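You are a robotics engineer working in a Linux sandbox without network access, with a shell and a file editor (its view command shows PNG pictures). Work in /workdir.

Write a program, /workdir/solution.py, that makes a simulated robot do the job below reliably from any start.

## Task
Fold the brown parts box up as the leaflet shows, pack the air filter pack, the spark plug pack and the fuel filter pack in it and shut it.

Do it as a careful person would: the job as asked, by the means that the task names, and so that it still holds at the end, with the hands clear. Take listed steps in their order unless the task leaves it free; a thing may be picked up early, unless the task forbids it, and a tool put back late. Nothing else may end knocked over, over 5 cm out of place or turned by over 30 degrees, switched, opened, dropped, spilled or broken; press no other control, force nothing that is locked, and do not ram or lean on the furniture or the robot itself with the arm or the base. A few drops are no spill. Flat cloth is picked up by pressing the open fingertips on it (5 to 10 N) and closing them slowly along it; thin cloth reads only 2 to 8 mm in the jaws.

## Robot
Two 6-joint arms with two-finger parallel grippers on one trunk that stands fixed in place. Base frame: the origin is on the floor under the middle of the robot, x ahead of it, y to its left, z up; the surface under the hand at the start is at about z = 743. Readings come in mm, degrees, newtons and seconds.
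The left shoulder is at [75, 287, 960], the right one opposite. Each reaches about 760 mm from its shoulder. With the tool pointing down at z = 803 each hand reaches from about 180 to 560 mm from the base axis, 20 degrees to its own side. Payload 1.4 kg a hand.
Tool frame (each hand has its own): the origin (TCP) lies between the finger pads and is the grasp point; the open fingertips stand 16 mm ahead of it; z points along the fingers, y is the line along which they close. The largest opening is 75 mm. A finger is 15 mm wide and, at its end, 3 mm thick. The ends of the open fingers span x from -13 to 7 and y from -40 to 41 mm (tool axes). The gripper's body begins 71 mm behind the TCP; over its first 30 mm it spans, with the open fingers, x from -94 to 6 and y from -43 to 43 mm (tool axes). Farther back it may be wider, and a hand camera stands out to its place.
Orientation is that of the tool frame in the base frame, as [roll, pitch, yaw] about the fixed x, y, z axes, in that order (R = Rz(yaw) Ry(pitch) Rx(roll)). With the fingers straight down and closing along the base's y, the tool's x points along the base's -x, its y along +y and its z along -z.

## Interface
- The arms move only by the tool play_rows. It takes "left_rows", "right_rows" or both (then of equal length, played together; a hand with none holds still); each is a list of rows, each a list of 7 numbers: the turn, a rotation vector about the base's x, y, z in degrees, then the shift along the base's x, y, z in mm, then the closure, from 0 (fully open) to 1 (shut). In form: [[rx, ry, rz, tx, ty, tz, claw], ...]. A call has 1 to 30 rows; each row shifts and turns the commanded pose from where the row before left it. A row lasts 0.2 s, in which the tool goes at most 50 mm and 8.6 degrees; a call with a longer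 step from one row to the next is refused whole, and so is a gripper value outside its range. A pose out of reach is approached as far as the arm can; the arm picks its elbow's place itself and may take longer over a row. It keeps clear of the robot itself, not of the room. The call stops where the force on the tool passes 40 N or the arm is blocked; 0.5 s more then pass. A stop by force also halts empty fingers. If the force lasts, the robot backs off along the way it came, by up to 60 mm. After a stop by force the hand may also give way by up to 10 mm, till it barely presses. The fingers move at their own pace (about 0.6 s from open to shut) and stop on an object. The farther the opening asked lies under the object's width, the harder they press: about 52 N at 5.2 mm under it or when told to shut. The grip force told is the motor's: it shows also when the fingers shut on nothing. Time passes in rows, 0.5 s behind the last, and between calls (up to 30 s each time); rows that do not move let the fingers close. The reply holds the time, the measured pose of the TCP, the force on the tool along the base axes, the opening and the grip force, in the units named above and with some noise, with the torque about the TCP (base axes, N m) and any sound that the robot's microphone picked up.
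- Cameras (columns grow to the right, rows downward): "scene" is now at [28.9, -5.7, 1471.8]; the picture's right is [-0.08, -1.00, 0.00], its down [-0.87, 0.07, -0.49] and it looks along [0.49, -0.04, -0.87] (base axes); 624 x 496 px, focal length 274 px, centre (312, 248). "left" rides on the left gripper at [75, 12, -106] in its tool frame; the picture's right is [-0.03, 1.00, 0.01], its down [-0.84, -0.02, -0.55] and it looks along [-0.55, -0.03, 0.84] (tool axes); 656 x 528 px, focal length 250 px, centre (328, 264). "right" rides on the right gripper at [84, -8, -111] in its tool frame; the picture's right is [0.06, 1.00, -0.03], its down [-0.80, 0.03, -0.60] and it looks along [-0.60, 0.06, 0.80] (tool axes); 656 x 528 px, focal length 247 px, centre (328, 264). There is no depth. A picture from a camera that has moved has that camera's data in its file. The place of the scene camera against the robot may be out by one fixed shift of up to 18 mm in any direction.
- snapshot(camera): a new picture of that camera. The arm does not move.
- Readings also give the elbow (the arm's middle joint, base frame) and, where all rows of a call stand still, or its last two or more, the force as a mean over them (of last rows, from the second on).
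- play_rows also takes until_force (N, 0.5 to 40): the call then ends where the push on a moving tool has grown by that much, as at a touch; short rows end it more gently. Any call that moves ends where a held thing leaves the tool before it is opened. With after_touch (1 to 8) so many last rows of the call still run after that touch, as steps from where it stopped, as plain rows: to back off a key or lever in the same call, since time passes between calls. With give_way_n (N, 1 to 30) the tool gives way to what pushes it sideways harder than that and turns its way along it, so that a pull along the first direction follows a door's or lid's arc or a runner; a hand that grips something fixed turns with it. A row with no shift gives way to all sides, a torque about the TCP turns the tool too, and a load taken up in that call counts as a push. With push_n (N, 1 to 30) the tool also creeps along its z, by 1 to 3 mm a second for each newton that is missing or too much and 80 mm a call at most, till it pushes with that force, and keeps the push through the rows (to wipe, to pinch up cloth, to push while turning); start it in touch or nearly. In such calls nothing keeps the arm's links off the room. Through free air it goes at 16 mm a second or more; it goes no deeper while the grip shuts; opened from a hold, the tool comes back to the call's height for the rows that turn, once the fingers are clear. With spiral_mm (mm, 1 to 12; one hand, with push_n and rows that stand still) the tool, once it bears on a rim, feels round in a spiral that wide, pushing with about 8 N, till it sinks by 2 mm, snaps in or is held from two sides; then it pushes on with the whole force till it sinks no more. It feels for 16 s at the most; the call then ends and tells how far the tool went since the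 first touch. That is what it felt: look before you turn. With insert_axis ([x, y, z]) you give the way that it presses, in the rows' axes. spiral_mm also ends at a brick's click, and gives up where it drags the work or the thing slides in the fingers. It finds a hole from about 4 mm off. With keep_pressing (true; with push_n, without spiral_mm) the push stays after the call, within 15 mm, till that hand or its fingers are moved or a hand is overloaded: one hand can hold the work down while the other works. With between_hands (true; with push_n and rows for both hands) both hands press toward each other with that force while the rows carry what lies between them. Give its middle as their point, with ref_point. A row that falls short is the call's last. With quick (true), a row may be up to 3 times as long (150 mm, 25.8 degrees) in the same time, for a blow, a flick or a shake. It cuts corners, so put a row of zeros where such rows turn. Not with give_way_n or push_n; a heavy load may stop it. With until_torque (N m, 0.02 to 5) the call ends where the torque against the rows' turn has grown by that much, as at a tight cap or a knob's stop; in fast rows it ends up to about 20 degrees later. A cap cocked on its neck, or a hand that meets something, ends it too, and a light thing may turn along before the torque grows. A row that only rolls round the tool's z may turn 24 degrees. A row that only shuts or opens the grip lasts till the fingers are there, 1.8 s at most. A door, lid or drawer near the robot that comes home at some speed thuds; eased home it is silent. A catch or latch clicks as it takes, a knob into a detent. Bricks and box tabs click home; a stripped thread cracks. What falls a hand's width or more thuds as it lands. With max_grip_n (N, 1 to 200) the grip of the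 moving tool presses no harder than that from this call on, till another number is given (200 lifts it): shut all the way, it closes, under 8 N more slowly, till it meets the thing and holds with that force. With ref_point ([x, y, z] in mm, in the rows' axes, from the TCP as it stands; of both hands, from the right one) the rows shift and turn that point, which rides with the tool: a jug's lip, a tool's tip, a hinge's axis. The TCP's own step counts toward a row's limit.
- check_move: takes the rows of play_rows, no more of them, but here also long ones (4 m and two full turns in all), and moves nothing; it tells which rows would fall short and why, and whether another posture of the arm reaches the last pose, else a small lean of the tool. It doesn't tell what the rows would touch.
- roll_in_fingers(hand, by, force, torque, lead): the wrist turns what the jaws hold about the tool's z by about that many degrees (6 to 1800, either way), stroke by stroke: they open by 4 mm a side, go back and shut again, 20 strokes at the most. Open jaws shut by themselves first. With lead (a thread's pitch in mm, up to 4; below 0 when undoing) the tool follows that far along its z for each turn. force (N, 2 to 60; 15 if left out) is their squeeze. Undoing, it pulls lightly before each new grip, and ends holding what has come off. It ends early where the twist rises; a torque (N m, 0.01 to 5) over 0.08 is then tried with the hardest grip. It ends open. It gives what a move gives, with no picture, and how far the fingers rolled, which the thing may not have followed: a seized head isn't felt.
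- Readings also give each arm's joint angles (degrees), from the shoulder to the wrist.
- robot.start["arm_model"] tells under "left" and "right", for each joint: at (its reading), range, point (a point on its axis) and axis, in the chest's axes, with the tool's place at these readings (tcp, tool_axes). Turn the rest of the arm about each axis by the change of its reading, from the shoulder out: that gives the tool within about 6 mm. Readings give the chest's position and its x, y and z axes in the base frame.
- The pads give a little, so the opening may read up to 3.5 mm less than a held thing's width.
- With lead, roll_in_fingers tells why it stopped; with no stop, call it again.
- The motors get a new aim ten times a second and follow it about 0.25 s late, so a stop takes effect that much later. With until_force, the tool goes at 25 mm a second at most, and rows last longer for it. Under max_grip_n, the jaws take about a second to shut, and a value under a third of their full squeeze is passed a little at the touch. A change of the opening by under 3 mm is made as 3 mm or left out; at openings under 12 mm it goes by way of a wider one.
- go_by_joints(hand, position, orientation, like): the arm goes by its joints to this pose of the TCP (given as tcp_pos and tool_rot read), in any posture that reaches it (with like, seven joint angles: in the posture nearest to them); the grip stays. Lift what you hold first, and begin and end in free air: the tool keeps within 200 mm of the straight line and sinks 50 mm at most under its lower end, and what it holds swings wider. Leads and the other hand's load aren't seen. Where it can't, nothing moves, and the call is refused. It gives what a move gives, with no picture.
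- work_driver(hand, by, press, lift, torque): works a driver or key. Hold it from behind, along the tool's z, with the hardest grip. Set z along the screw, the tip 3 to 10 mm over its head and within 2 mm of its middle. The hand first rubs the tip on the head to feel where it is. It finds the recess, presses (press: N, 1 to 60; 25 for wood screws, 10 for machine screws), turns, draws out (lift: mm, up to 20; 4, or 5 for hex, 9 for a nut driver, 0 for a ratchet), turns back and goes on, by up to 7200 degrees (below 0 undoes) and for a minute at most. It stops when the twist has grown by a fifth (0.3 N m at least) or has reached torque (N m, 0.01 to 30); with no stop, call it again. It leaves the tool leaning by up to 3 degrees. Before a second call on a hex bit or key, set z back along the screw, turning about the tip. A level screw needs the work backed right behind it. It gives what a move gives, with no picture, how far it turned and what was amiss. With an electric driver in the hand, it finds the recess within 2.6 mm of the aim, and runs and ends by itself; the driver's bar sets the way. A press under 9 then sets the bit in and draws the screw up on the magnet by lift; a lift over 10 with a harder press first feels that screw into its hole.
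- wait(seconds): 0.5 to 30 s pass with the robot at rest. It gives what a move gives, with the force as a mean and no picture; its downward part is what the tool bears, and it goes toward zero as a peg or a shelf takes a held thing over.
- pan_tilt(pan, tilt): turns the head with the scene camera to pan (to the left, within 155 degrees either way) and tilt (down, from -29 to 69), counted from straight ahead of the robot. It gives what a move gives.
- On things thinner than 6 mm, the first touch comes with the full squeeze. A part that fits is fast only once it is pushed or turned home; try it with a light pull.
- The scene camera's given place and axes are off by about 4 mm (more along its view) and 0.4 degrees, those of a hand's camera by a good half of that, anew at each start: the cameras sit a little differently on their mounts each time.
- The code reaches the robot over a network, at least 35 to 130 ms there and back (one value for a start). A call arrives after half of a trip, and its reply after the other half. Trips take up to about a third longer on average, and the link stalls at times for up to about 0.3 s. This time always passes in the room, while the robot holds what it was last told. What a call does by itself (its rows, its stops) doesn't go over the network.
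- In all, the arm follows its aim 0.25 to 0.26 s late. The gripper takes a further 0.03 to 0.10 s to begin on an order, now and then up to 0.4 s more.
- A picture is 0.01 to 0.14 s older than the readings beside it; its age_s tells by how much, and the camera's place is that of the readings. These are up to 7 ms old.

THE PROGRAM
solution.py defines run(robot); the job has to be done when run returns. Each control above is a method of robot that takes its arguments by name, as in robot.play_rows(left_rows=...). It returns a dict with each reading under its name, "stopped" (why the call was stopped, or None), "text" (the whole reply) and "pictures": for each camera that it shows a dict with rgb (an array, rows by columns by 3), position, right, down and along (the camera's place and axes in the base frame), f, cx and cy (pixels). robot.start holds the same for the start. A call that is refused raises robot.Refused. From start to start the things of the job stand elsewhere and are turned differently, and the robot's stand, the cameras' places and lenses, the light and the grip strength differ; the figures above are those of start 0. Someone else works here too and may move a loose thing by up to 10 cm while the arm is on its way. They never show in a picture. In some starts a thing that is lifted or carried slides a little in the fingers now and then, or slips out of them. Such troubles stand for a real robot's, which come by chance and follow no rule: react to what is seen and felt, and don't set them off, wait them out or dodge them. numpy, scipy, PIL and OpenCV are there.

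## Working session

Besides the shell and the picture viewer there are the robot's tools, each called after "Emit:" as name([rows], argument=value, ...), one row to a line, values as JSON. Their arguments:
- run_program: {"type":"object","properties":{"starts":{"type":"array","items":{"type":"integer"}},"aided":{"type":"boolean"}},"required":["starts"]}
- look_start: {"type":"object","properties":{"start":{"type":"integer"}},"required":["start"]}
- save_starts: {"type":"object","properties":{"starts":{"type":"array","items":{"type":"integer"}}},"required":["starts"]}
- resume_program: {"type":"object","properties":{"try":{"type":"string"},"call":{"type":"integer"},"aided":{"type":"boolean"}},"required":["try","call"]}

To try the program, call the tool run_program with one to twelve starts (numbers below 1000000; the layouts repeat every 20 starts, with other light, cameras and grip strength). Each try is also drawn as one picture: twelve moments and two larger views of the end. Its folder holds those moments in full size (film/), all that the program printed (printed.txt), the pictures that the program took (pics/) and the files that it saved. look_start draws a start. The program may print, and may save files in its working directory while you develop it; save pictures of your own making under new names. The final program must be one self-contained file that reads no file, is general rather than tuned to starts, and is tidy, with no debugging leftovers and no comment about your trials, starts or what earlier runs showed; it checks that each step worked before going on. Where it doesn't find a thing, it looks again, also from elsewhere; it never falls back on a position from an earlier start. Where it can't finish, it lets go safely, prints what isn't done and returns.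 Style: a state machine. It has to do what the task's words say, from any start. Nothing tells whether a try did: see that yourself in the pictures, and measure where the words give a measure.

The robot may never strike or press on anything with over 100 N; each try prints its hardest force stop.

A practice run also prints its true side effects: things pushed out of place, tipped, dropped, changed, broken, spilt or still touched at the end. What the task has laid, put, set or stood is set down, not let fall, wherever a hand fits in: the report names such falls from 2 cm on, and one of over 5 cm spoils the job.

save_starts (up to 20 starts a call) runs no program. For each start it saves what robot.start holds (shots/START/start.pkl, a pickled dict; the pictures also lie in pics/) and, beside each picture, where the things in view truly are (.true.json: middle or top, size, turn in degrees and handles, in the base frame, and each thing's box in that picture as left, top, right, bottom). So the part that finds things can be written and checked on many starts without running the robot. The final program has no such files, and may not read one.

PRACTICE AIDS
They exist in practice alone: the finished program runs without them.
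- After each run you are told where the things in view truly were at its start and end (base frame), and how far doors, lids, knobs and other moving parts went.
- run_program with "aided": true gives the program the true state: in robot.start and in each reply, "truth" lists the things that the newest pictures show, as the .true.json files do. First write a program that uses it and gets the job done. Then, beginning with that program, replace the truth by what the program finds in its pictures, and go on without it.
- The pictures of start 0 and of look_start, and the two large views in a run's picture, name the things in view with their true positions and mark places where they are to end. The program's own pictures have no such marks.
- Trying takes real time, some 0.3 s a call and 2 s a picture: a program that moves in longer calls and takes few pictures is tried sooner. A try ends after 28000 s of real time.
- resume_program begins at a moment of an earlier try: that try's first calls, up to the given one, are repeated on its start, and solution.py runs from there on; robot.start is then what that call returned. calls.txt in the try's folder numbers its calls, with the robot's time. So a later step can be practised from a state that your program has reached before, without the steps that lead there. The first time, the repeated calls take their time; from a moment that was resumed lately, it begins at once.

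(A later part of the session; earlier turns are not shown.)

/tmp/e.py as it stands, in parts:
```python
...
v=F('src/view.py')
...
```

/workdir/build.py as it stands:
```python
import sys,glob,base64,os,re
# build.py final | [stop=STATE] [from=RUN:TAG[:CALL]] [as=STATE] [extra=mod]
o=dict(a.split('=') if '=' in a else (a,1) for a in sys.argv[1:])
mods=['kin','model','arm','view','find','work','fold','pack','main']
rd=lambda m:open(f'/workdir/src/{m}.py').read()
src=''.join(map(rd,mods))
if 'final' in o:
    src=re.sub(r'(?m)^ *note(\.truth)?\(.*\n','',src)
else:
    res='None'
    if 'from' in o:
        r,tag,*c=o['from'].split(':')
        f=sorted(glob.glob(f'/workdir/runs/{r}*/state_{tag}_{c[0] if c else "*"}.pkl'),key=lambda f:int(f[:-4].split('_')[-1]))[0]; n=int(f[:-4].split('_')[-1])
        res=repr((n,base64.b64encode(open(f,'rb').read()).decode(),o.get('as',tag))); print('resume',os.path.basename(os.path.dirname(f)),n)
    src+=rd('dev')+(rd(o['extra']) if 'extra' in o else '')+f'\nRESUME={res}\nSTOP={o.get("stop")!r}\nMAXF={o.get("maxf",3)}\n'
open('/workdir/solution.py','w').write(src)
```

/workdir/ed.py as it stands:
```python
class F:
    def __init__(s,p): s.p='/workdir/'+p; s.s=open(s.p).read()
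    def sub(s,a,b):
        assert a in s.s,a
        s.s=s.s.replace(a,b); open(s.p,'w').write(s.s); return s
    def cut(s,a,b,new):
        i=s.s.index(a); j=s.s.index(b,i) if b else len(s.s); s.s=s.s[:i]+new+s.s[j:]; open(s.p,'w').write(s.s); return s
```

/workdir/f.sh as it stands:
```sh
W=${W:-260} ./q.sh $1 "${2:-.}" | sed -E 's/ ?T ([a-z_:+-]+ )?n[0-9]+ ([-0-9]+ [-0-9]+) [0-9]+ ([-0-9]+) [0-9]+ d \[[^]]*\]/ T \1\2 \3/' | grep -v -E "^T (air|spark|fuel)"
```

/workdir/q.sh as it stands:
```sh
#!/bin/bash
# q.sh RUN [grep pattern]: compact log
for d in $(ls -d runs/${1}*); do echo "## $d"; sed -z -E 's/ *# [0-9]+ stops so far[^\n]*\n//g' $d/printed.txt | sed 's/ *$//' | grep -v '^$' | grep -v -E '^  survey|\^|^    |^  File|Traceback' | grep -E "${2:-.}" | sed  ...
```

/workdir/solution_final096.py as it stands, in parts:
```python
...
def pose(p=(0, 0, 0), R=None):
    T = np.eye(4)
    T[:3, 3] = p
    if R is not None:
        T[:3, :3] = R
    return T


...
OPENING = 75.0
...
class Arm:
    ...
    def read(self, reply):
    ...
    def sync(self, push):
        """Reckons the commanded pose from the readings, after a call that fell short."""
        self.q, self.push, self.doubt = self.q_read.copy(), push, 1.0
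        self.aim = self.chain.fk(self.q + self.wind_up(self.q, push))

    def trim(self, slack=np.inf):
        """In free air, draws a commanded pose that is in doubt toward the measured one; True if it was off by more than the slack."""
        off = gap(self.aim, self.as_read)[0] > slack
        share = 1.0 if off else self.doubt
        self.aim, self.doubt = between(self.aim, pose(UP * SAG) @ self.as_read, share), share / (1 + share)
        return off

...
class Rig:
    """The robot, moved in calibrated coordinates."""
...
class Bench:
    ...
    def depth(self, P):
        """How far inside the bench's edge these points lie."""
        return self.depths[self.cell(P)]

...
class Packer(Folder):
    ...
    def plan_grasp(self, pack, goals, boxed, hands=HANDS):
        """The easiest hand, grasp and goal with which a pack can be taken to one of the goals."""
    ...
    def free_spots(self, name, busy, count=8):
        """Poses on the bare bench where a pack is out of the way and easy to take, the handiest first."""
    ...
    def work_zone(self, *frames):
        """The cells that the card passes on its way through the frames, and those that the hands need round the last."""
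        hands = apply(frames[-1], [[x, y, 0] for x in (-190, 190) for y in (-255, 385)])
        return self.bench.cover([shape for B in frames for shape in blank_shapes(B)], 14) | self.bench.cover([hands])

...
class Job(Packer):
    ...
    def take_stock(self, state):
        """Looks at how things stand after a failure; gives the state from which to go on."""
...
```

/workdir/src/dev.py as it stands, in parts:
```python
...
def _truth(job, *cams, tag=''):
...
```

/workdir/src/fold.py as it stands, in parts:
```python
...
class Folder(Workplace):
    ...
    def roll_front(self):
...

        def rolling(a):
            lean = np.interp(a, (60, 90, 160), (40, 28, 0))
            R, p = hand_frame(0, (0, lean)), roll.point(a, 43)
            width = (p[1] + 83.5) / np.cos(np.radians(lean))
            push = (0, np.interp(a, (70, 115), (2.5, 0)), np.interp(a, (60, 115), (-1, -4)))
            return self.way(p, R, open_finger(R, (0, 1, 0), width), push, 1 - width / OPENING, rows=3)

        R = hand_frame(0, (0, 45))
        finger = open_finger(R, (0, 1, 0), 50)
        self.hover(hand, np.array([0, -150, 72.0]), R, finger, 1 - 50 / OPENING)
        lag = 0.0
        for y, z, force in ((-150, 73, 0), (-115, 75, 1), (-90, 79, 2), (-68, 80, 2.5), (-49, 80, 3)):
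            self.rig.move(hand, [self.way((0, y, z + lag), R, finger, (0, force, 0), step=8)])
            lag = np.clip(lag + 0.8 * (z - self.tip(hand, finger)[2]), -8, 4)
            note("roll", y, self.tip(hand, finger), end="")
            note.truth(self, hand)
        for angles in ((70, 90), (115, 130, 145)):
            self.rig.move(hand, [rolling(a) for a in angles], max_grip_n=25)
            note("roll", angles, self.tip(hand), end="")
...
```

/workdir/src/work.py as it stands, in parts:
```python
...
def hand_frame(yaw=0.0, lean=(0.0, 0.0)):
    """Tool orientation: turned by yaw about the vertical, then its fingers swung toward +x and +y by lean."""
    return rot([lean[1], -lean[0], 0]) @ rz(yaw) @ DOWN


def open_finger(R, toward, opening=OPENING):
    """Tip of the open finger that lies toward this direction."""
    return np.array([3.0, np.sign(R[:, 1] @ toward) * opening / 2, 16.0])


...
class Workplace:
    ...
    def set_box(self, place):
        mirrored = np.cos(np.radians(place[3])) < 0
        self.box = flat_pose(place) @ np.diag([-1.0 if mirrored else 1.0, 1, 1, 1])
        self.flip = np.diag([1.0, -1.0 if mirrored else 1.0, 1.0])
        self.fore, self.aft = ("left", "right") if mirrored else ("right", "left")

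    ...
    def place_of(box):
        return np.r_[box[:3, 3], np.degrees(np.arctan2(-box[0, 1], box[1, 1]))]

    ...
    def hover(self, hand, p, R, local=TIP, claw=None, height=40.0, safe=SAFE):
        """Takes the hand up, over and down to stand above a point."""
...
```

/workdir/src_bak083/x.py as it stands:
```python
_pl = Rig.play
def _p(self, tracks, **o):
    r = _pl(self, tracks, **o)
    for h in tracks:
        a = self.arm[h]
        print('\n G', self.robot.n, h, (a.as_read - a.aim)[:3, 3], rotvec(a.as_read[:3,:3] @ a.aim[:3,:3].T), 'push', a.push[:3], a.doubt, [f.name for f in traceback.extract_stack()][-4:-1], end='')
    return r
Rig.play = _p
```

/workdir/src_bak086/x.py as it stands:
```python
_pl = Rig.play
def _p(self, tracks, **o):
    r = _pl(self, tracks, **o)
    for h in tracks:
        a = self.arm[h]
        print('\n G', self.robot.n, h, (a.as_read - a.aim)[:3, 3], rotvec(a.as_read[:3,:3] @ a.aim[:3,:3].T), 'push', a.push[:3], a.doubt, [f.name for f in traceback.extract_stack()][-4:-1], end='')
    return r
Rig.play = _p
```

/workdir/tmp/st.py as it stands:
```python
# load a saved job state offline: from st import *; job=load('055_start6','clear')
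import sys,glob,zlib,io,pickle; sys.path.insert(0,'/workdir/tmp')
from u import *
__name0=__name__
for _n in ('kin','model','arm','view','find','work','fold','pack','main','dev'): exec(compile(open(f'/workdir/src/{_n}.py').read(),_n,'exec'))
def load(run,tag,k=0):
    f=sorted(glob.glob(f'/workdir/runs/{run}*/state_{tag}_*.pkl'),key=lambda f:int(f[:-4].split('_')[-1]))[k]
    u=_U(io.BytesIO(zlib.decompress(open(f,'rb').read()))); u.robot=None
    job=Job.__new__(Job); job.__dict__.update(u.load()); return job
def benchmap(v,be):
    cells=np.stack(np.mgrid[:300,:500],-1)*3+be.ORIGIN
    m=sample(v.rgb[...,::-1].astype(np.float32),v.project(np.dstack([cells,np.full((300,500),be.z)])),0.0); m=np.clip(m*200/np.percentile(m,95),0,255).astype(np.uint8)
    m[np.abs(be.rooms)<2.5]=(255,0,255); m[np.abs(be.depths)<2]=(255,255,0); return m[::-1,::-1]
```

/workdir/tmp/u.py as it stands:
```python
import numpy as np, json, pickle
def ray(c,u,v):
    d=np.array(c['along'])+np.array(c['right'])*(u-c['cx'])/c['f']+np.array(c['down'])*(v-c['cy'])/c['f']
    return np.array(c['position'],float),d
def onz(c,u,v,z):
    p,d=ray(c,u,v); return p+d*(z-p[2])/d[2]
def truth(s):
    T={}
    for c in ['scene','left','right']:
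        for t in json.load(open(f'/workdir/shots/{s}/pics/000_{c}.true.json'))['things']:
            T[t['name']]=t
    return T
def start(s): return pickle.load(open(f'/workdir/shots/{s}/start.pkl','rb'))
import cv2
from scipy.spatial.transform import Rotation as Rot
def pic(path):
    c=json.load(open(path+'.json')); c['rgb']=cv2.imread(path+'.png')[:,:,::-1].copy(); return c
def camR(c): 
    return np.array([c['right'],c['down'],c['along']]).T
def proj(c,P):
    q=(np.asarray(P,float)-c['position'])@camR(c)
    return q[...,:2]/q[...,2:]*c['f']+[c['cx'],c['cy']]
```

```bash
cd /workdir && W=170 ./q.sh 097 '##|Trouble|goal|FINAL|Error'; grep snapshot runs/096_start131/calls.txt | awk '$1>240{printf "%s@%s ", $1,$2}'; echo; ls runs/096_start131/pics | grep png | awk -F_ '$1>240' | tr '\n' ' '; ls runs/096_start131/film; ./f.sh 097_start131 | sed -n '/== front/,/== lock/p' | cut -c1-150
```

```text
## runs/097_start120
 goal [388 -85] -1.999593868184039
!! Trouble ears 245 the ear bear- has stuck at 47 degrees g fold_ear
FINAL wings back=0 lid=-0 wing-=0 bear-=88 flap=0 wing+=0 bear+=84 side-=89 side+=89 front=90 fear-=90 inner=89 rim=90 fear+=90
## runs/097_start126
 goal [396 -75] 0.0
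FINAL wings bear+=88 wing+=0 back=0 lid=-0 side+=89 flap=0 wing-=0 bear-=86 side-=89 fear+=90 fear-=90 inner=89 front=90 rim=90
## runs/097_start131
 goal [392 -55] 1.999593868184039
!! Trouble pack 583 the fuel is not between the fingers box_pack move_pack pick
FINAL wings bear-=89 side-=89 back=0 wing-=0 fear-=90 lid=-0 inner=90 rim=90 front=90 fear+=90 bear+=81 flap=0 side+=89 wing+=0
241@387.9 261@412.2 264@415.7 290@458.9 296@471.8 315@495.2 321@508.3 327@519.8 333@530.9 341@546.7 360@570.2 363@573.5 381@595.6 390@611.2 430@681.0 453@724.1 476@767.1 499@810.2 
243_left.png 278_left.png 300_left.png 303_left.png 331_scene.png 337_left.png 357_left.png 363_right.png 370_right.png 376_right.png 385_right.png 405_right.png 408_right.png 426_right.png 436_right.png 478_scene.png 502_scene.png 526_scene.png 550_scene.png 00_0s.png
01_38s.png
02_67s.png
03_107s.png
04_161s.png
05_254s.png
06_349s.png
07_459s.png
08_569s.png
09_681s.png
10_766s.png
11_852s.png
== front call 442 t 643.2
 hold left [-2 6.3 -5.1] [-2.9 3.1 24.3]
 locate right 0.7 [2.8 -0.8] {'inner': 4}
 19/1/-3 26/0/-0 33/1/1 38/1/2 43/2/3 49/2/3 52/3/4
 pinch 2.0 [-1.5 -154.9 12.6] T 393 -51 1 inner=36 rim=18
 carried 2.0 [86.8 74 ] T 393 -51 1 fear-=88 inner=3 rim=2 front=85 fear+=89
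 slid 56.8 [42 53.4] T 393 -51 1 fear-=86 inner=11 rim=5 front=40 fear+=85
 pinch 2.4 [42.1 53.2] T 393 -51 1 inner=6 front=47
 rim 15 5 2.4 [30.4 55.4] T 393 -51 1 rim=20 front=37
 rim 30 2 2.4 [35.7 53.3] T 393 -51 1 rim=22 front=42
 rim 45 1 2.4 [40.1 52.7] T 393 -51 1 inner=8 rim=26 front=46
 rim 60 2 2.4 [32.7 54.6] T 393 -51 1 rim=44 front=39
 rim 75 3 2.4 [25.2 55.8] T 393 -51 1 rim=62 front=31
 rim 88 3 2.4 [20.6 55.6] T 393 -51 1 rim=75 front=26
 rim 100 3 2.4 [22.7 55.3] T 393 -51 1 rim=78 front=29
 rim 100 5 2.4 [21 55.3] T 393 -51 1
 T crease_rim 393 -51 1 inner=13 rim=43 front=36
 roll -150 [-3.3 -154.6 73.5] T 393 -51 1
 roll -115 [-3.6 -119.6 72.8] T 393 -52 1 front=45
 roll -90 [-3 -92.9 79.7] T 393 -52 1 inner=16 rim=46 front=60
 roll -68 [-2.6 -70.2 80.3] T 393 -52 1 inner=18 rim=52 front=69
 roll -49 [-2.1 -52.9 80.3] T 393 -52 1 fear-=89 rim=43 front=86 fear+=89
 roll (70, 90) [-3.7 -61.4 47.4] T 393 -52 1 side-=82 fear-=95 inner=30 rim=53 front=89 fear+=93
 roll (115, 130, 145) [-4.2 -70.3 22 ] T 393 -52 1 side-=90 fear-=90 inner=42 rim=97 fear+=90 side+=90
 pinch 20.8 [-3.5 -75 15.7] T 393 -52 1 inner=66 rim=94
 pinch 18.0 [-3.9 -74.5 15.9] T 394 -52 1 inner=80 rim=84
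 pinch 10.4 [-3.3 -78.8 16.2] T 394 -52 1 inner=108 rim=70
 latch 0 8.4 [-4 -80.6 13.6] 0
 latch -6 9.2 [-4.3 -80 13.3] 0
 # 510 heard: click, click
 latch -12 11.6 [-4.9 -80.5 12.8] 2
 T latch_front 394 -52 1 inner=100 rim=80
 T end 392 -52 1
== lock call 518 t 734.7
```

View /workdir/runs/096_start131/film.png

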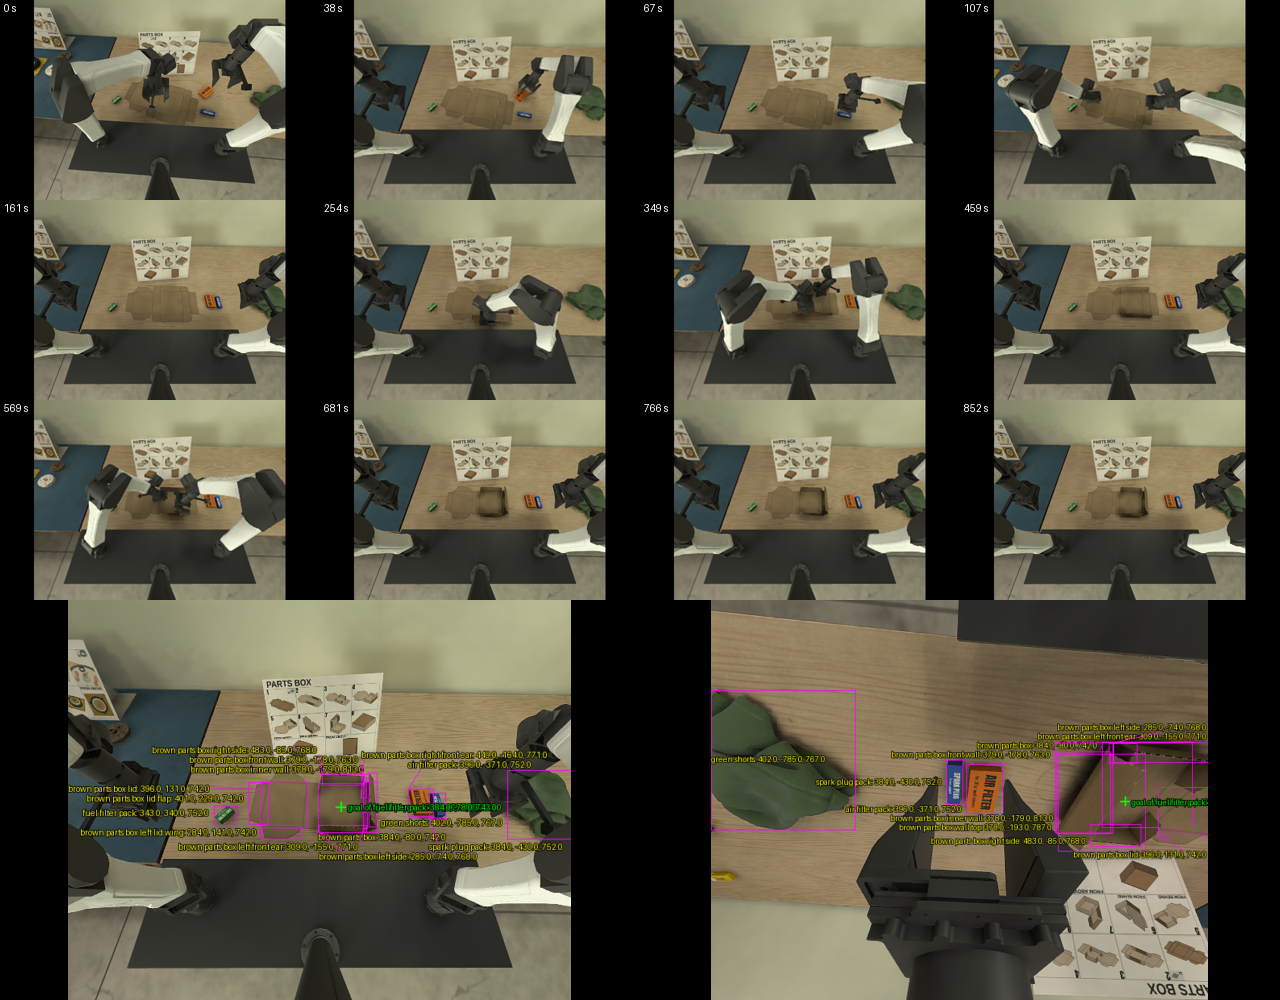

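```bash
cd /workdir && cat src/x.py | head -30; cat > src/y.py <<'E'

_load = load_state
def load_state(robot):
    job = _load(robot)
    for a in job.arm.values():
        a.read(robot.start); a.sync(np.zeros(6)); a.claw = 1 - a.width / 75; a.trim()
    job.set_box(np.array([384, -80, job.box[2, 3], -3.0]))
    job.goal = job.box.copy()
    job.angles.update(front=40.0, rim=47.0, inner=15.0)
    print(job.take_stock('front'), job.place_of(job.box), job.angles)
    _truth(job)
    return job
E
python3 build.py from=097_start131:front extra=y stop=pack maxf=1; sed -n '405,432p' runs/096_start131/calls.txt | tr '\n' ';'
```

```text
_pry=Job.pry; _skipped=set()
def _p(job,name,*a):
    if name in ('wing-','flap') and name not in _skipped:
        _skipped.add(name); job.angles[name]=11.0; return
    return _pry(job,name,*a)
Job.pry=_p
resume 097_start131 442
405 637.5 s play_rows;406 638.8 s play_rows;407 640.1 s play_rows;408 641.5 s play_rows;409 644.9 s play_rows;410 646.0 s play_rows;411 648.0 s play_rows;412 649.1 s play_rows;413 650.7 s play_rows;414 652.3 s play_rows;415 653.8 s play_rows;416 655.0 s play_rows;417 656.2 s play_rows;418 658.1 s play_rows;419 660.5 s play_rows;420 661.8 s play_rows;421 663.8 s play_rows;422 665.7 s play_rows;423 666.9 s play_rows;424 669.6 s play_rows;425 672.4 s play_rows;426 674.2 s play_rows;427 675.9 s play_rows;428 679.8 s play_rows;429 680.9 s pan_tilt;430 681.0 s snapshot;431 685.3 s play_rows;432 686.7 s play_rows;
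```

Emit:
resume_program(try="096_start131", call=428, aided=true)

```text
start 131: the program ran to its end; ended at 724 s after 32 calls; force stops 0; side effects: none; picture: runs/098_start131/film.png
truly, at the start (base frame, mm): brown parts box middle [351.0, -48.0, 742.0], turned -15.0 degrees; air filter pack middle [449.0, -318.0, 752.0], turned -47.0 degrees; brown parts box inside top [352.0, -46.0, 743.0], turned -15.0 degrees; spark plug pack middle [287.0, -309.0, 752.0], turned 77.0 degrees; fuel filter pack middle [343.0, 340.0, 752.0], turned 141.0 degrees; brown parts box left back ear middle [260.0, 87.0, 742.0], turned to 0.0 degrees (shut 90.0, open 0.0); brown parts box left side middle [232.0, -17.0, 742.0], turned to 0.0 degrees (shut 90.0, open 0.0); brown parts box back wall middle [379.0, 57.0, 742.0], turned to -0.0 degrees (shut 90.0, open 0.0); brown parts box left lid wing middle [297.0, 188.0, 742.0], turned to 0.0 degrees (shut 90.0, open 0.0); brown parts box left front ear middle [205.0, -121.0, 742.0], turned to -0.0 degrees (shut 90.0, open 0.0); brown parts box lid middle [405.0, 156.0, 742.0], turned to 0.0 degrees (shut 90.0, open 0.0); brown parts box inner wall middle [309.0, -210.0, 742.0], turned to -0.0 degrees (shut 90.0, open 0.0); brown parts box wall top middle [316.0, -182.0, 742.0], turned to -0.0 degrees (shut 90.0, open 0.0); brown parts box front wall middle [324.0, -153.0, 742.0], turned to -0.0 degrees (shut 90.0, open 0.0); brown parts box right front ear middle [443.0, -183.0, 742.0], turned to -0.0 degrees (shut 90.0, open 0.0); brown parts box right back ear middle [498.0, 25.0, 742.0], turned to 0.0 degrees (shut 90.0, open 0.0)
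truly, at the end (base frame, mm): brown parts box middle [386.0, -80.0, 742.0], turned -3.0 degrees; air filter pack middle [396.0, -371.0, 752.0], turned 0.0 degrees; brown parts box inside top [386.0, -78.0, 743.0], turned -3.0 degrees; spark plug pack middle [384.0, -430.0, 752.0], turned 1.0 degrees; fuel filter pack middle [343.0, 340.0, 752.0], turned 141.0 degrees; brown parts box inner wall middle [382.0, -180.0, 813.0], turned to 20.6 degrees (shut 90.0, open 0.0); brown parts box wall top middle [381.0, -193.0, 787.0], turned to 47.1 degrees (shut 90.0, open 0.0); brown parts box left front ear middle [312.0, -156.0, 771.0], turned to 87.5 degrees (shut 90.0, open 0.0); brown parts box lid flap middle [400.0, 229.0, 742.0], turned to 0.1 degrees (shut 90.0, open 0.0); brown parts box front wall middle [382.0, -178.0, 763.0], turned to 52.0 degrees (shut 90.0, open 0.0); brown parts box left lid wing middle [284.0, 140.0, 742.0], turned to 0.1 degrees (shut 90.0, open 0.0); brown parts box right front ear middle [452.0, -163.0, 771.0], turned to 85.6 degrees (shut 90.0, open 0.0); brown parts box left side middle [287.0, -75.0, 768.0], turned to 83.5 degrees (shut 90.0, open 0.0); brown parts box lid middle [396.0, 131.0, 742.0], turned to -0.0 degrees (shut 90.0, open 0.0); green shorts middle [402.0, -785.0, 767.0], its own corners (two of the hem, then the upper outer ends) [[445.0, -824.0, 742.0], [442.0, -697.0, 741.0], [443.0, -756.0, 753.0], [491.0, -787.0, 742.0]], the middle of its top edge [429.0, -645.0, 774.0], 24% lying open
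truly, parts that move: brown parts box left back ear turns from 90 (shut) to 0 (open) degrees: 0 at the start, -20.4 to 166.8 on the way, 88.9 at the end; brown parts box left side turns from 90 (shut) to 0 (open) degrees: 0 at the start, 0 to 144 on the way, 83.5 at the end; brown parts box back wall turns from 90 (shut) to 0 (open) degrees: -0 at the start, -6.6 to 0.4 on the way, -0 at the end; brown parts box left lid wing turns from 90 (shut) to 0 (open) degrees: 0 at the start, 0 to 0.1 on the way, 0.1 at the end; brown parts box left front ear turns from 90 (shut) to 0 (open) degrees: -0 at the start, -20.5 to 160.1 on the way, 87.5 at the end; brown parts box lid turns from 90 (shut) to 0 (open) degrees: 0 at the start, -0.1 to 3.6 on the way, -0 at the end; brown parts box inner wall turns from 90 (shut) to 0 (open) degrees: -0 at the start, -1.3 to 46.2 on the way, 20.6 at the end; brown parts box wall top turns from 90 (shut) to 0 (open) degrees: -0 at the start, -0.1 to 90.1 on the way, 47.1 at the end
```

```bash
cd /workdir && W=400 ./q.sh 098 | cut -c1-330
```

```text
## runs/098_start131
 blank [398 -84 743 -3] 0.9148685
 locate scene 0.82 [-0.8 2.7] {}
front [397.4 -81.2 743 -3.4] {'front': 30, 'rim': 90, 'inner': 10, 'back': 0.0, 'lid': 0.0, 'flap': 0.0, 'side+': np.float64(86.24514307631274), 'fear+': np.float64(84.48224767228365), 'bear+': np.float64(88.51802437296647), 'wing+': 0.0, 'side-': np.float64(81.27195132560455), 'fear-': np.float64(84.76797208430682), 'bear-': np
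T n445 387 -79 742 -2 0 d [10 -2 1] inner=20 rim=47 fear-=88 front=52 fear+=86 side-=84
T air f [396.0, -371.0, 752.0] 0.0 0 [102.0, 61.0, 23.0]
T spark [384.0, -430.0, 752.0] 1.0 0 [92.0, 28.0, 23.0]
T fuel [343.0, 340.0, 752.0] 141.0 0 [62.0, 30.0, 24.0]
== front call 445 t 680.9
 hold left [-5.8 5.6 -9.6] [-3.2 4.6 26.3]
 roll -150 [0.7 -149.6 73 ]T n452 387 -80 742 -2 0 d [10 -1 1] bear-=89 bear+=84 side+=85
 roll -115 [-1.8 -115.7 72 ]T n454 387 -80 742 -2 0 d [10 -1 1]
 roll -90 [-0.9 -87.6 81.1]T n456 387 -80 742 -2 0 d [10 -1 1] front=61
 roll -68 [-0.2 -67.9 83.2]T n458 387 -80 742 -3 0 d [10 -1 1] front=73
 roll -49 [-0.1 -51 86.3]T n460 387 -80 742 -3 0 d [10 -1 1] fear-=96 front=91 fear+=97
 roll (70, 90) [-1 -61.3 62.1]T n462 387 -80 742 -3 0 d [10 -1 1]
 roll (115, 130, 145) [-1.6 -70 48.9]T n464 387 -80 742 -3 0 d [10 -1 1] inner=35 rim=57 fear-=98 fear+=99
!! Trouble front 465 the front wall is not rolled up between the fingers roll_front
T clear n474 386 -80 742 -3 0 d [11 -1 1] inner=21 rim=47 fear-=88 front=52 fear+=86
FINAL front inner=21 rim=47 fear-=88 front=52 flap=0 wing-=0 fear+=86 side-=84 lid=-0 bear-=89 bear+=84 back=-0 side+=85
```

```bash
cd /workdir; for d in runs/08[237]_* runs/094_* runs/097_*; do echo -n "$(basename $d) "; grep -E "roll (-68|-49|\(70|\(115)" $d/printed.txt | sed -E 's/.*roll [^[]*\[ *[-0-9.]+ +([-0-9.]+) +([-0-9.]+) *\](.*)/\1,\2 \3/; s/ T .*d \[[^]]*\]//; s/ (side|bear|fear-|inner|back|lid)[-+]?=[-0-9]+//g' | tr '\n' '|'; echo; done | cut -c1-170
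```

```text
082_start61 
082_start62 -67.4,81.4 rim=57 front=67|-49.8,82. rim=48 front=86 fear+=89|-59.5,41.9 rim=67 front=89 fear+=93|-67.5,20.8 rim=97 fear+=90|
082_start63 
082_start64 -67.2,80.9 front=70 rim=57|-50.1,81.3 front=87 rim=47 fear+=89|-60.7,40.7 front=90 rim=71 fear+=95|-68.9,21.5 rim=97 fear+=90|
082_start65 -66.5,81. rim=57 front=71|-49.8,82.3 rim=46 front=90 fear+=92|-60.6,45.4 rim=66 fear+=94|-70.6,24.2 rim=97 fear+=90|
082_start66 -67.2,79.9 front=69 rim=58 fear+=86|-50.5,81.8 front=86 rim=46 fear+=89|-59.6,42.4 front=90 rim=65 fear+=96|-68.5,20.1 rim=97 fear+=90|
082_start67 -66.6,80.4 rim=50 front=70|-48.5,82.6 rim=43 front=84 fear+=89|-57.1,43.4 rim=62 front=88 fear+=92|-65.1,20.7 rim=97 fear+=90|
082_start68 -68.1,81.8 front=70 rim=53|-51.7,81.6 front=84 rim=45 fear+=89|-60.2,46.3 front=88 rim=63 fear+=91|-69.7,24.9 rim=97|
082_start69 -65.2,80.3 front=66 rim=60|-48.5,82. front=86 rim=50 fear+=89|-57.8,42.6 front=89 rim=66 fear+=96|-66.4,20.1 rim=97 fear+=90|
082_start70 -68.1,81.9 rim=58 front=67|-51.3,78.7 rim=50 front=85 fear+=89|-60.5,44.3 rim=66 front=89 fear+=96|-68.9,22. rim=97 fear+=90|
082_start71 -67.,81.7 rim=57 front=66|-50.4,81. rim=46 front=84 fear+=89|-59.3,42.4 rim=65 front=87 fear+=91|-67.,19.5 rim=97|
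082_start78 -66.3,81.1 front=72 rim=50 fear+=86|-49.2,83. front=86 rim=43 fear+=89|-59.8,47.3 front=88 rim=60 fear+=94|-68.2,23.8 rim=97 fear+=90|
083_start72 -65.9,81.5 front=70 rim=53|-49.4,81.6 front=86 rim=44 fear+=89|-58.4,44.3 front=91 rim=58 fear+=98|-67.,19.6 front=88 rim=97 fear+=90|
083_start73 -65.8,80.9 front=68 rim=61|-48.,81.8 front=89 rim=51 fear+=92|-59.6,44.6 rim=68|-67.9,24.3 rim=97|
083_start74 -66.9,81.4 rim=58 front=68|-50.9,81.8 rim=46 front=85 fear+=89|-58.8,43.3 rim=65 front=89 fear+=94|-67.4,20.8 rim=97 fear+=90|
083_start75 -68.5,80.8 front=77|-50.2,81.8 front=85 rim=40 fear+=89|-58.7,46.5 front=89 rim=56 fear+=94|-67.8,24.2 rim=88 fear+=90|
083_start76 -68.3,82.9 rim=54 front=66|-50.2,81.4 rim=49 fear+=88 front=80|-58.2,43.8 rim=70 front=85|-63.7,23.3 rim=97 front=88|
083_start77 -68.9,82.4 front=68 rim=58 fear+=84|-51.7,80.1 front=88 rim=46 fear+=93|-62.1,44.7 front=91 rim=55 fear+=98|-70.7,21.4 front=89 rim=97 fear+=90|
083_start79 
083_start80 -68.,81.3 front=65 rim=56|-51.5,81.3 front=84 rim=47 fear+=88|-60.,42.5 front=87 rim=63 fear+=92|-67.,20.2 rim=89 fear+=90|
083_start81 -65.7,80.7 rim=58 front=67|-49.6,82.3 rim=48 front=86|-58.3,42.4 rim=66 front=89 fear+=92|-66.9,20.6 rim=97 fear+=90|
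083_start83 -67.5,81. rim=60 front=66|-51.3,80.3 rim=50 front=83 fear+=88|-59.7,45.8 rim=60 front=89 fear+=95|-68.6,22.9 rim=97 fear+=90|
083_start94 -66.,80.7 rim=59 front=70|-50.2,82.8 rim=48 front=88 fear+=90|-60.7,44.6 rim=68 fear+=93|-69.2,24.8 rim=97 fear+=90|
083_start95 -67.3,81. front=71 rim=56|-51.4,82.8 front=87 rim=46 fear+=89|-60.7,46.4 front=89 rim=63 fear+=96|-69.1,23.8 rim=97 fear+=90|
087_start84 -69.9,81.3 rim=57 front=66|-50.9,81.9 rim=49 front=87 fear+=89|-61.4,43.8 rim=62|-69.7,23.1 rim=90|
087_start85 -67.1,81.3 rim=57 front=69|-50.5,79.9 rim=48 front=87 fear+=89|-60.6,43.8 rim=66 fear+=93|-69.5,20.9 rim=97 fear+=90|
087_start86 -67.,81.7 front=72 rim=56|-49.2,82.4 front=87 rim=45 fear+=90|-58.8,48. front=91 rim=54 fear+=98|-66.9,23.6 rim=97 fear+=91|
087_start87 -67.6,82.2 rim=59 front=66|-50.5,83. rim=51 front=86 fear+=89|-60.2,45.6 rim=65|-67.8,23.8 rim=97 front=88|
087_start88 -67.1,81.3 front=67 rim=59|-50.6,81.1 front=85 rim=50 fear+=89|-61.1,42.2 rim=71 fear+=91|-68.2,22.8 front=88 rim=97|
087_start89 -67.2,81.9 rim=59 front=66|-50.6,79.8 rim=51 front=84 fear+=89|-58.6,46.6 rim=62 front=88 fear+=93|-67.3,23.9 rim=97 fear+=90|
087_start90 -65.9,80.8 rim=52 front=70|-49.1,81.4 rim=44 front=83 fear+=89|-59.3,43.4 rim=68 front=86|-66.,22.2 rim=97 front=88|
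087_start91 -68.,81.6 rim=60 front=65|-50.9,81.6 rim=51 front=83 fear+=89|-58.4,43.9 rim=65 front=88 fear+=92|-66.1,22.1 rim=97|
087_start92 -66.5,81.8 front=68 rim=59|-49.5,81.6 front=88 rim=48 fear+=90|-59.4,42.3 front=91 rim=69 fear+=97|-68.4,20.3 rim=98 fear+=91|
087_start93 -68.1,81.2 front=64 rim=62|-50.1,82. front=84 rim=53 fear+=89|-52.5,45.6 rim=69 fear+=96|-68.2,14.5 front=88 rim=87 fear+=90|
087_start96 -63.4,81.4 front=69 rim=59|-47.7,80.6 front=86 rim=47 fear+=89|-58.4,44.9 front=89 rim=68 fear+=94|-66.7,23.5 rim=97 fear+=90|
087_start97 -65.7,79.9 front=68 rim=59|-50.4,81.3 front=86 fear+=89 rim=47|-58.1,44.8 front=91 fear+=98 rim=54|-68.4,19.4 front=89 fear+=90 rim=97|
094_start100 -66.5,80.9 front=69 rim=55|-49.1,81.9 front=89 rim=47 fear+=90|-59.9,43.8 rim=66|-68.8,23.5 rim=89|
094_start101 -65.6,80.3 rim=56 front=72|-49.,81.5 rim=45 front=89 fear+=91|-59.1,46. rim=64 front=91 fear+=97|-67.8,24.6 rim=98 fear+=91|
094_start103 -67.3,81.9 front=70 rim=53|-50.3,81.9 front=85 rim=45 fear+=89|-60.8,44.1 front=87 rim=66 fear+=93|-67.9,23.6 rim=97 fear+=90|
094_start50 -66.3,81.6 rim=60 front=65|-49.9,80.5 rim=49 front=83 fear+=89|-58.3,43.5 rim=68 front=88 fear+=92|-65.4,20.9 rim=97 fear+=90|
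094_start51 -65.9,82. rim=56 front=70|-49.,79.3 rim=47 front=88 fear+=90|-59.,42.9 rim=68 fear+=96|-67.7,22.7 rim=98 fear+=91|
094_start52 -65.2,81.5 rim=59 front=68|-49.3,82.6 rim=49 front=87 fear+=89|-59.6,47.3 rim=64 front=90 fear+=95|-68.3,24.8 rim=97 fear+=90|
094_start54 -65.2,82.2 rim=56 front=70|-48.4,81.6 rim=47 front=88 fear+=89|-59.5,43.9 rim=66 fear+=92|-67.7,23.4 rim=97|
094_start55 -65.4,80. front=69 rim=58|-49.8,80.6 front=85 rim=48 fear+=89|-57.5,46.6 front=90 rim=59 fear+=96|-66.5,24. rim=97 fear+=90|
094_start57 -68.5,81.6 front=71|-51.6,81.4 front=90 rim=45 fear+=93|-62.7,42.9 rim=62 fear+=98|-72.6,19.1 rim=97 fear+=90|
094_start59 -66.6,81.1 rim=62 front=67|-50.3,79.9 rim=53 front=82 fear+=88|-58.1,46.4 rim=72 front=86 fear+=94|-65.2,24.5 rim=97 front=88 fear+=90|
094_start82 -67.,81.1 rim=62 front=65|-51.3,78.9 rim=53 front=82 fear+=88|-60.8,43.2 rim=72 front=85|-67.,24. rim=97 front=88|
094_start98 -68.4,81.4 front=68 rim=58|-50.5,80.2 front=88 fear+=90 rim=50|-61.3,41.9 fear+=94 rim=70|-70.5,21.7 fear+=90 rim=97|
097_start120 -66.,81.3 front=67 rim=61|-48.6,82.1 front=83 rim=50 fear+=88|-56.6,46.9 front=87 rim=69 fear+=93|-64.,24.4 rim=97 fear+=90|
097_start126 -66.6,80. front=69 rim=58|-50.8,81.3 fear+=89 front=85 rim=47|-58.2,44.4 fear+=96 front=89 rim=64|-66.9,20.8 fear+=90 rim=97|
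097_start131 -70.2,80.3 rim=52 front=69|-52.9,80.3 rim=43 front=86 fear+=89|-61.4,47.4 rim=53 front=89 fear+=93|-70.3,22. rim=97 fear+=90|
```

```bash
cd /workdir && ls runs/098_start131/pics | grep png | tr '\n' ' '; ls runs/098_start131/film; python3 - <<'E'
import cv2,glob,numpy as np
fs=sorted(glob.glob('/workdir/runs/098_start131/pics/*right.png'))[-4:]
ims=[cv2.imread(f)[100:480,80:580] for f in fs]
cv2.imwrite('/workdir/tmp/v.png',np.vstack([np.hstack(ims[:2]),np.hstack(ims[2:])]))
print(fs)
E
```

```text
480_scene.png 481_scene.png 488_right.png 490_right.png 492_right.png 494_right.png 496_right.png 498_right.png 500_right.png 511_scene.png 00_0s.png
01_41s.png
02_65s.png
03_100s.png
04_145s.png
05_208s.png
06_262s.png
07_363s.png
08_502s.png
09_655s.png
10_682s.png
11_724s.png
['/workdir/runs/098_start131/pics/494_right.png', '/workdir/runs/098_start131/pics/496_right.png', '/workdir/runs/098_start131/pics/498_right.png', '/workdir/runs/098_start131/pics/500_right.png']
```

View /workdir/tmp/v.png

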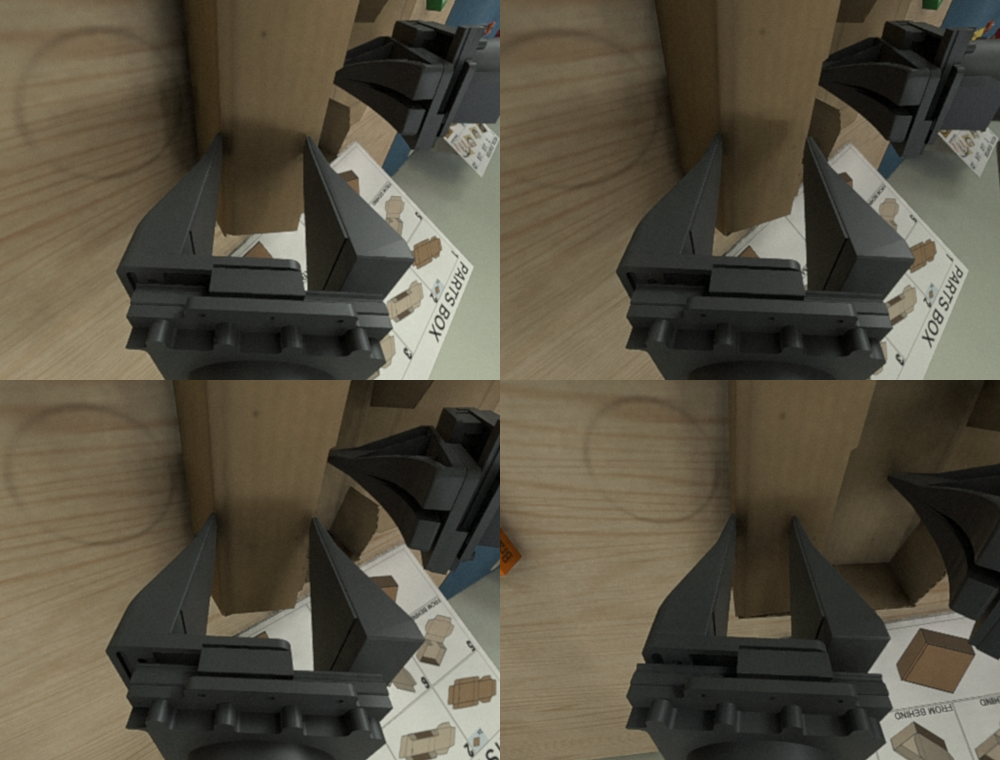

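```bash
cd /workdir && grep -n "hand_frame(0, (0, 45))" -A3 src/fold.py | head -8; python3 - <<'E'
from ed import F
F('src/fold.py').sub('''        R = hand_frame(0, (0, 45))
        finger = open_finger(R, (0, 1, 0), 50)
        self.hover(hand, np.array([0, -150, 72.0]), R, finger, 1 - 50 / OPENING)
''','''        R = hand_frame(0, (0, 51))
        finger = open_finger(R, (0, 1, 0), 56)
        self.hover(hand, np.array([0, -150, 72.0]), R, finger, 1 - 56 / OPENING)
''')
E
python3 build.py final; cat dry.py | head -60; for p in "380 -125 -6" "410 -125 6" "408 -45 0" "380 -45 6"; do python3 dry.py $p 2>&1 | grep -i -E "roll|trouble|error" | cut -c1-160; done; python3 build.py from=097_start131:front extra=y stop=pack maxf=1
```

```text
229:        R = hand_frame(0, (0, 45))
230-        finger = open_finger(R, (0, 1, 0), 50)
231-        self.hover(hand, np.array([0, -150, 72.0]), R, finger, 1 - 50 / OPENING)
232-        lag = 0.0
--
374:        slope = hand_frame(0, (0, 45))
375-
376-        def fork(a, radius, width, lean):
# dry run of solution.py: kinematics only (arms follow exactly) + clearance report; truth angles are all argv[1]
import pickle,sys,collections,inspect,numpy as np
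from scipy.spatial import ConvexHull
g={'__name__':'sol'}; exec(compile(open('solution.py').read(),'solution.py','exec'),g)
st=pickle.load(open('shots/7/start.pkl','rb'))
ap=g['apply']
def box(x,y,z): return np.array([[a,b,c] for a in x for b in y for c in z],float)
def pts(V):
    h=ConvexHull(V); E={tuple(sorted((s[i],s[(i+1)%3]))) for s in h.simplices for i in range(3)}
    return np.vstack([np.linspace(V[a],V[b],int(np.linalg.norm(V[a]-V[b])/10)+2) for a,b in E]),h.equations
_c={}
def hand(w):
    w=round(w/5)*5
    if w not in _c:
        F=g['FINGER']
        _c[w]={'finger':None,'f1':pts((F+[0,w/2,0])),'f2':pts((F+[0,w/2,0])*[1,-1,1]),'body':pts(box((-94,8),(-50,50),(-68,-105))),
               'wrist':pts(box((-76,-12),(-32,32),(-105,-240))),'cam':pts(box((55,110),(-32,32),(-92,-140))),'brk':pts(box((-12,80),(-20,20),(-120,-150)))}
        del _c[w]['finger']
    return _c[w]
def parts(a,q,c):
    T,P,_=a.chain.frames(q+a.offset)
    out={k:(ap(T,p),e,g['inv'](T)) for k,(p,e) in hand(75*(1-c)).items()}
    caps={'fore':np.linspace(P[2],P[3],14),'w2':np.linspace(P[3],P[4],4)}
    return out,caps
def dist(P,part): return (ap(part[2],P)@part[1][:,:3].T+part[1][:,3]).max(1).min()
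PL=pts(box((-100,150),(-400,400),(870,919)))+(np.eye(4),)
worst={}; Z0=[735]
def note(k,d,where):
    if d<8 and d<worst.get((where,k),99): worst[(where,k)]=d
def check(s,cur,where,z0):
    A={h:parts(s.arm[h],*cur[h]) for h in cur}
    for h,o in (('left','right'),('right','left')):
        for k,p in A[h][0].items():
            note((h,k,'plate'),dist(p[0],PL),where)
            if k[0]!='f': note((h,k,'table'),p[0][:,2].min()-z0,where)
            for k2,p2 in A[o][0].items():
                if np.linalg.norm(p[0].mean(0)-p2[0].mean(0))<190: note((h,k,o,k2),dist(p[0],p2),where)
            for k2,c in A[o][1].items(): note((h,k,o,k2),dist(c,p)-36,where)
        for k,c in A[h][1].items(): note((h,k,'plate'),dist(c,PL)-36,where)
    for k,c in A['left'][1].items():
        for k2,c2 in A['right'][1].items(): note((k,k2),np.linalg.norm(c[:,None]-c2,axis=2).min()-72,where)
class R:
    start=st; Refused=Exception
    def __getattr__(s,k): return lambda **kw: {'text':''}
src=open('solution.py').read().split('\n'); first=next(i for i,l in enumerate(src) if l.startswith('# ---- The workplace'))
CHECK=[True]
def play(s,tracks,**o):
    if CHECK[0]:
        fr=[f for f in inspect.stack(0)[1:] if f.filename=='solution.py' and f.lineno>first]
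        where='<'.join('%s:%d'%(f.function,f.lineno) for f in fr[:4] if f.function!='g')
        n=max(map(len,tracks.values()))
        for k in range(n):
            cur={h:(a.q,a.claw) for h,a in s.arm.items()}
            for h,t in tracks.items(): cur[h]=t[min(k,len(t)-1)][:2]
            if k%2==0 or k==n-1: check(s,cur,where,Z0[0])
    for h,t in tracks.items():
        a=s.arm[h]; a.q,a.claw,a.push=t[-1]; a.q_read=a.q.copy(); a.as_read=a.chain.fk(a.q); a.aim=a.as_read.copy(); a.width=max(75*(1-a.claw),HELD[0])
        for q,c,F in t if CHECK[0] else ():
            m=a.chain.margin(q+a.wind_up(q,F))
            if m<2: note((h,'joint margin'),m,where)
AttributeError: 'NoneType' object has no attribute 'depth'
AttributeError: 'NoneType' object has no attribute 'depth'
AttributeError: 'NoneType' object has no attribute 'depth'
AttributeError: 'NoneType' object has no attribute 'depth'
resume 097_start131 442
```

Emit:
resume_program(try="096_start131", call=428, aided=true)

```text
start 131: the program ran to its end; ended at 746 s after 50 calls; force stops 0; side effects: none; picture: runs/099_start131/film.png
truly, at the start (base frame, mm): brown parts box middle [351.0, -48.0, 742.0], turned -15.0 degrees; air filter pack middle [449.0, -318.0, 752.0], turned -47.0 degrees; brown parts box inside top [352.0, -46.0, 743.0], turned -15.0 degrees; spark plug pack middle [287.0, -309.0, 752.0], turned 77.0 degrees; fuel filter pack middle [343.0, 340.0, 752.0], turned 141.0 degrees; brown parts box left back ear middle [260.0, 87.0, 742.0], turned to 0.0 degrees (shut 90.0, open 0.0); brown parts box left side middle [232.0, -17.0, 742.0], turned to 0.0 degrees (shut 90.0, open 0.0); brown parts box back wall middle [379.0, 57.0, 742.0], turned to -0.0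 degrees (shut 90.0, open 0.0); brown parts box left lid wing middle [297.0, 188.0, 742.0], turned to 0.0 degrees (shut 90.0, open 0.0); brown parts box left front ear middle [205.0, -121.0, 742.0], turned to -0.0 degrees (shut 90.0, open 0.0); brown parts box lid middle [405.0, 156.0, 742.0], turned to 0.0 degrees (shut 90.0, open 0.0); brown parts box inner wall middle [309.0, -210.0, 742.0], turned to -0.0 degrees (shut 90.0, open 0.0); brown parts box wall top middle [316.0, -182.0, 742.0], turned to -0.0 degrees (shut 90.0, open 0.0); brown parts box front wall middle [324.0, -153.0, 742.0], turned to -0.0 degrees (shut 90.0, open 0.0); brown parts box right front ear middle [443.0, -183.0, 742.0], turned to -0.0 degrees (shut 90.0, open 0.0); brown parts box right back ear middle [498.0, 25.0, 742.0], turned to 0.0 degrees (shut 90.0, open 0.0)
truly, at the end (base frame, mm): brown parts box middle [386.0, -80.0, 742.0], turned -3.0 degrees; air filter pack middle [396.0, -371.0, 752.0], turned 0.0 degrees; brown parts box inside top [386.0, -78.0, 743.0], turned -3.0 degrees; spark plug pack middle [384.0, -430.0, 752.0], turned 1.0 degrees; fuel filter pack middle [343.0, 340.0, 752.0], turned 141.0 degrees; brown parts box wall top middle [382.0, -159.0, 795.0], turned to 91.3 degrees (shut 90.0, open 0.0); brown parts box inner wall middle [382.0, -155.0, 768.0], turned to 87.9 degrees (shut 90.0, open 0.0); brown parts box front wall middle [382.0, -162.0, 768.0], turned to 89.5 degrees (shut 90.0, open 0.0); brown parts box left front ear middle [315.0, -155.0, 769.0], turned to 89.6 degrees (shut 90.0, open 0.0); brown parts box right front ear middle [449.0, -162.0, 769.0], turned to 89.6 degrees (shut 90.0, open 0.0); brown parts box left side middle [289.0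, -76.0, 768.0], turned to 89.3 degrees (shut 90.0, open 0.0); brown parts box right side middle [482.0, -85.0, 768.0], turned to 89.3 degrees (shut 90.0, open 0.0); brown parts box left back ear middle [322.0, 2.0, 769.0], turned to 88.9 degrees (shut 90.0, open 0.0); brown parts box right back ear middle [457.0, -2.0, 769.0], turned to 83.7 degrees (shut 90.0, open 0.0); brown parts box back wall middle [391.0, 28.0, 742.0], turned to -0.0 degrees (shut 90.0, open 0.0); brown parts box lid middle [396.0, 131.0, 742.0], turned to 0.0 degrees (shut 90.0, open 0.0)
truly, parts that move: brown parts box left back ear turns from 90 (shut) to 0 (open) degrees: 0 at the start, 0 to 88.9 on the way, 88.9 at the end; brown parts box left side turns from 90 (shut) to 0 (open) degrees: 0 at the start, 0 to 90.1 on the way, 89.3 at the end; brown parts box back wall turns from 90 (shut) to 0 (open) degrees: -0 at the start, -0 to -0 on the way, -0 at the end; brown parts box left lid wing turns from 90 (shut) to 0 (open) degrees: 0 at the start, 0 to 0.1 on the way, 0.1 at the end; brown parts box left front ear turns from 90 (shut) to 0 (open) degrees: -0 at the start, -0 to 97.6 on the way, 89.6 at the end; brown parts box lid turns from 90 (shut) to 0 (open) degrees: 0 at the start, 0 to 0 on the way, 0 at the end; brown parts box inner wall turns from 90 (shut) to 0 (open) degrees: -0 at the start, -0 to 109.2 on the way, 87.9 at the end; brown parts box wall top turns from 90 (shut) to 0 (open) degrees: -0 at the start, -0 to 97.1 on the way, 91.3 at the end
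```

```bash
cd /workdir && ./f.sh 099 'roll|pinch|latch|Trouble|FINAL|heard' | cut -c1-130; nproc; cat > tmp/moved.py <<'E'
import sys; sys.path.insert(0,'/workdir/tmp')
from st import *
import re, multiprocessing as mp, os
Rig.clears_body=lambda *a:True
runs={}
for d in sorted(glob.glob('/workdir/runs/08[237]_*')+glob.glob('/workdir/runs/09[47]_*')):
    if glob.glob(d+'/state_clear_*'): runs[int(d.split('start')[-1])%20]=os.path.basename(d)
def one(L):
    job=load(runs[L],'clear'); out=[]
    zone=job.work_zone(job.goal)
    for name,p0 in list(job.packs.items()):
        spots=job.free_spots(name,zone)
        for a in range(0,360,45):
            p=copy.copy(p0); p.T=pose(80*np.array([np.cos(np.radians(a)),np.sin(np.radians(a)),0]))@p0.T
            if job.bench.depth(p.T[:3,3])<10 and p.T[0,3]>200: continue
            out.append((L,name[:4],*p.T[:2,3].round(),round(np.degrees(np.arctan2(p.T[1,0],p.T[0,0]))),round(float(job.bench.depth(p.T[:3,3]))),job.plan_grasp(p,spots,False) is not None))
    return out
if __name__=='__main__':
    res=sum(mp.Pool().map(one,sorted(runs)),[])
    print(len(runs),len(res),sum(not r[-1] for r in res))
    for r in res:
        if not r[-1]: print(*r[:-1],end=' | ')
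E
OMP_NUM_THREADS=1 timeout 560 python3 tmp/moved.py
```

```text
## runs/099_start131
 roll -150 [0.6 -150 73 ] T 387 -80 -2 bear-=89 bear+=84 side+=85
 roll -115 [-2.1 -115.2 71.7] T 387 -80 -2
 roll -90 [-1.1 -87 80.2] T 387 -80 -2 front=62
 roll -68 [-0.8 -67 81.9] T 387 -80 -3 rim=49 front=72
 roll -49 [-0.4 -51.3 79 ] T 387 -80 -3 rim=46 fear-=95 front=91 fear+=94
 roll (70, 90) [-2.6 -62 41.6] T 387 -80 -3 inner=27 rim=61 fear-=98 fear+=97
 roll (115, 130, 145) [-3.7 -73 20.1] T 387 -80 -3 inner=46 rim=97 fear-=90 front=89 fear+=90 side-=90 side+=90
 pinch 20.4 [-4.1 -76.4 14.5] T 387 -80 -3 inner=72 rim=90
 pinch 17.2 [-4.1 -77.1 14.6] T 388 -80 -3 inner=88 rim=78
 pinch 10.0 [-3.2 -81.4 14.8] T 388 -80 -3 inner=109 rim=70
 latch 0 8.4 [-4 -83.2 12.6] 0
 latch -6 9.6 [-4.2 -82.8 12.7] 0
 # 474 heard: click, click
 latch -12 12.0 [-4.7 -83.8 12.5] 2
 T latch_front 388 -80 -3 inner=99 rim=80
FINAL pack inner=88 rim=91 fear-=90 front=90 flap=0 wing-=0 fear+=90 side-=89 lid=0 bear-=89 bear+=84 back=-0 side+=89 wing+=0
2multiprocessing.pool.RemoteTraceback: 
"""
Traceback (most recent call last):
  File "/workdir/tmp/moved.py", line 16, in one
    out.append((L,name[:4],*p.T[:2,3].round(),round(np.degrees(np.arctan2(p.T[1,0],p.T[0,0]))),round(float(job.bench.depth(p.T[:3,3]))),job.plan_grasp(p,spots,False) is not None))
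                                                                                                                                        ~~~~~~~~~~~~~~^^^^^^^^^^^^^^^
  File "pack", line 64, in plan_grasp
  File "pack", line 53, in cost
AttributeError: 'Job' object has no attribute 'balked'. Did you mean: 'packed'?
"""

The above exception was the direct cause of the following exception:

Traceback (most recent call last):
  File "/workdir/tmp/moved.py", line 19, in <module>
    res=sum(mp.Pool().map(one,sorted(runs)),[])
            ~~~~~~~~~~~~~^^^^^^^^^^^^^^^^^^
AttributeError: 'Job' object has no attribute 'balked'
```

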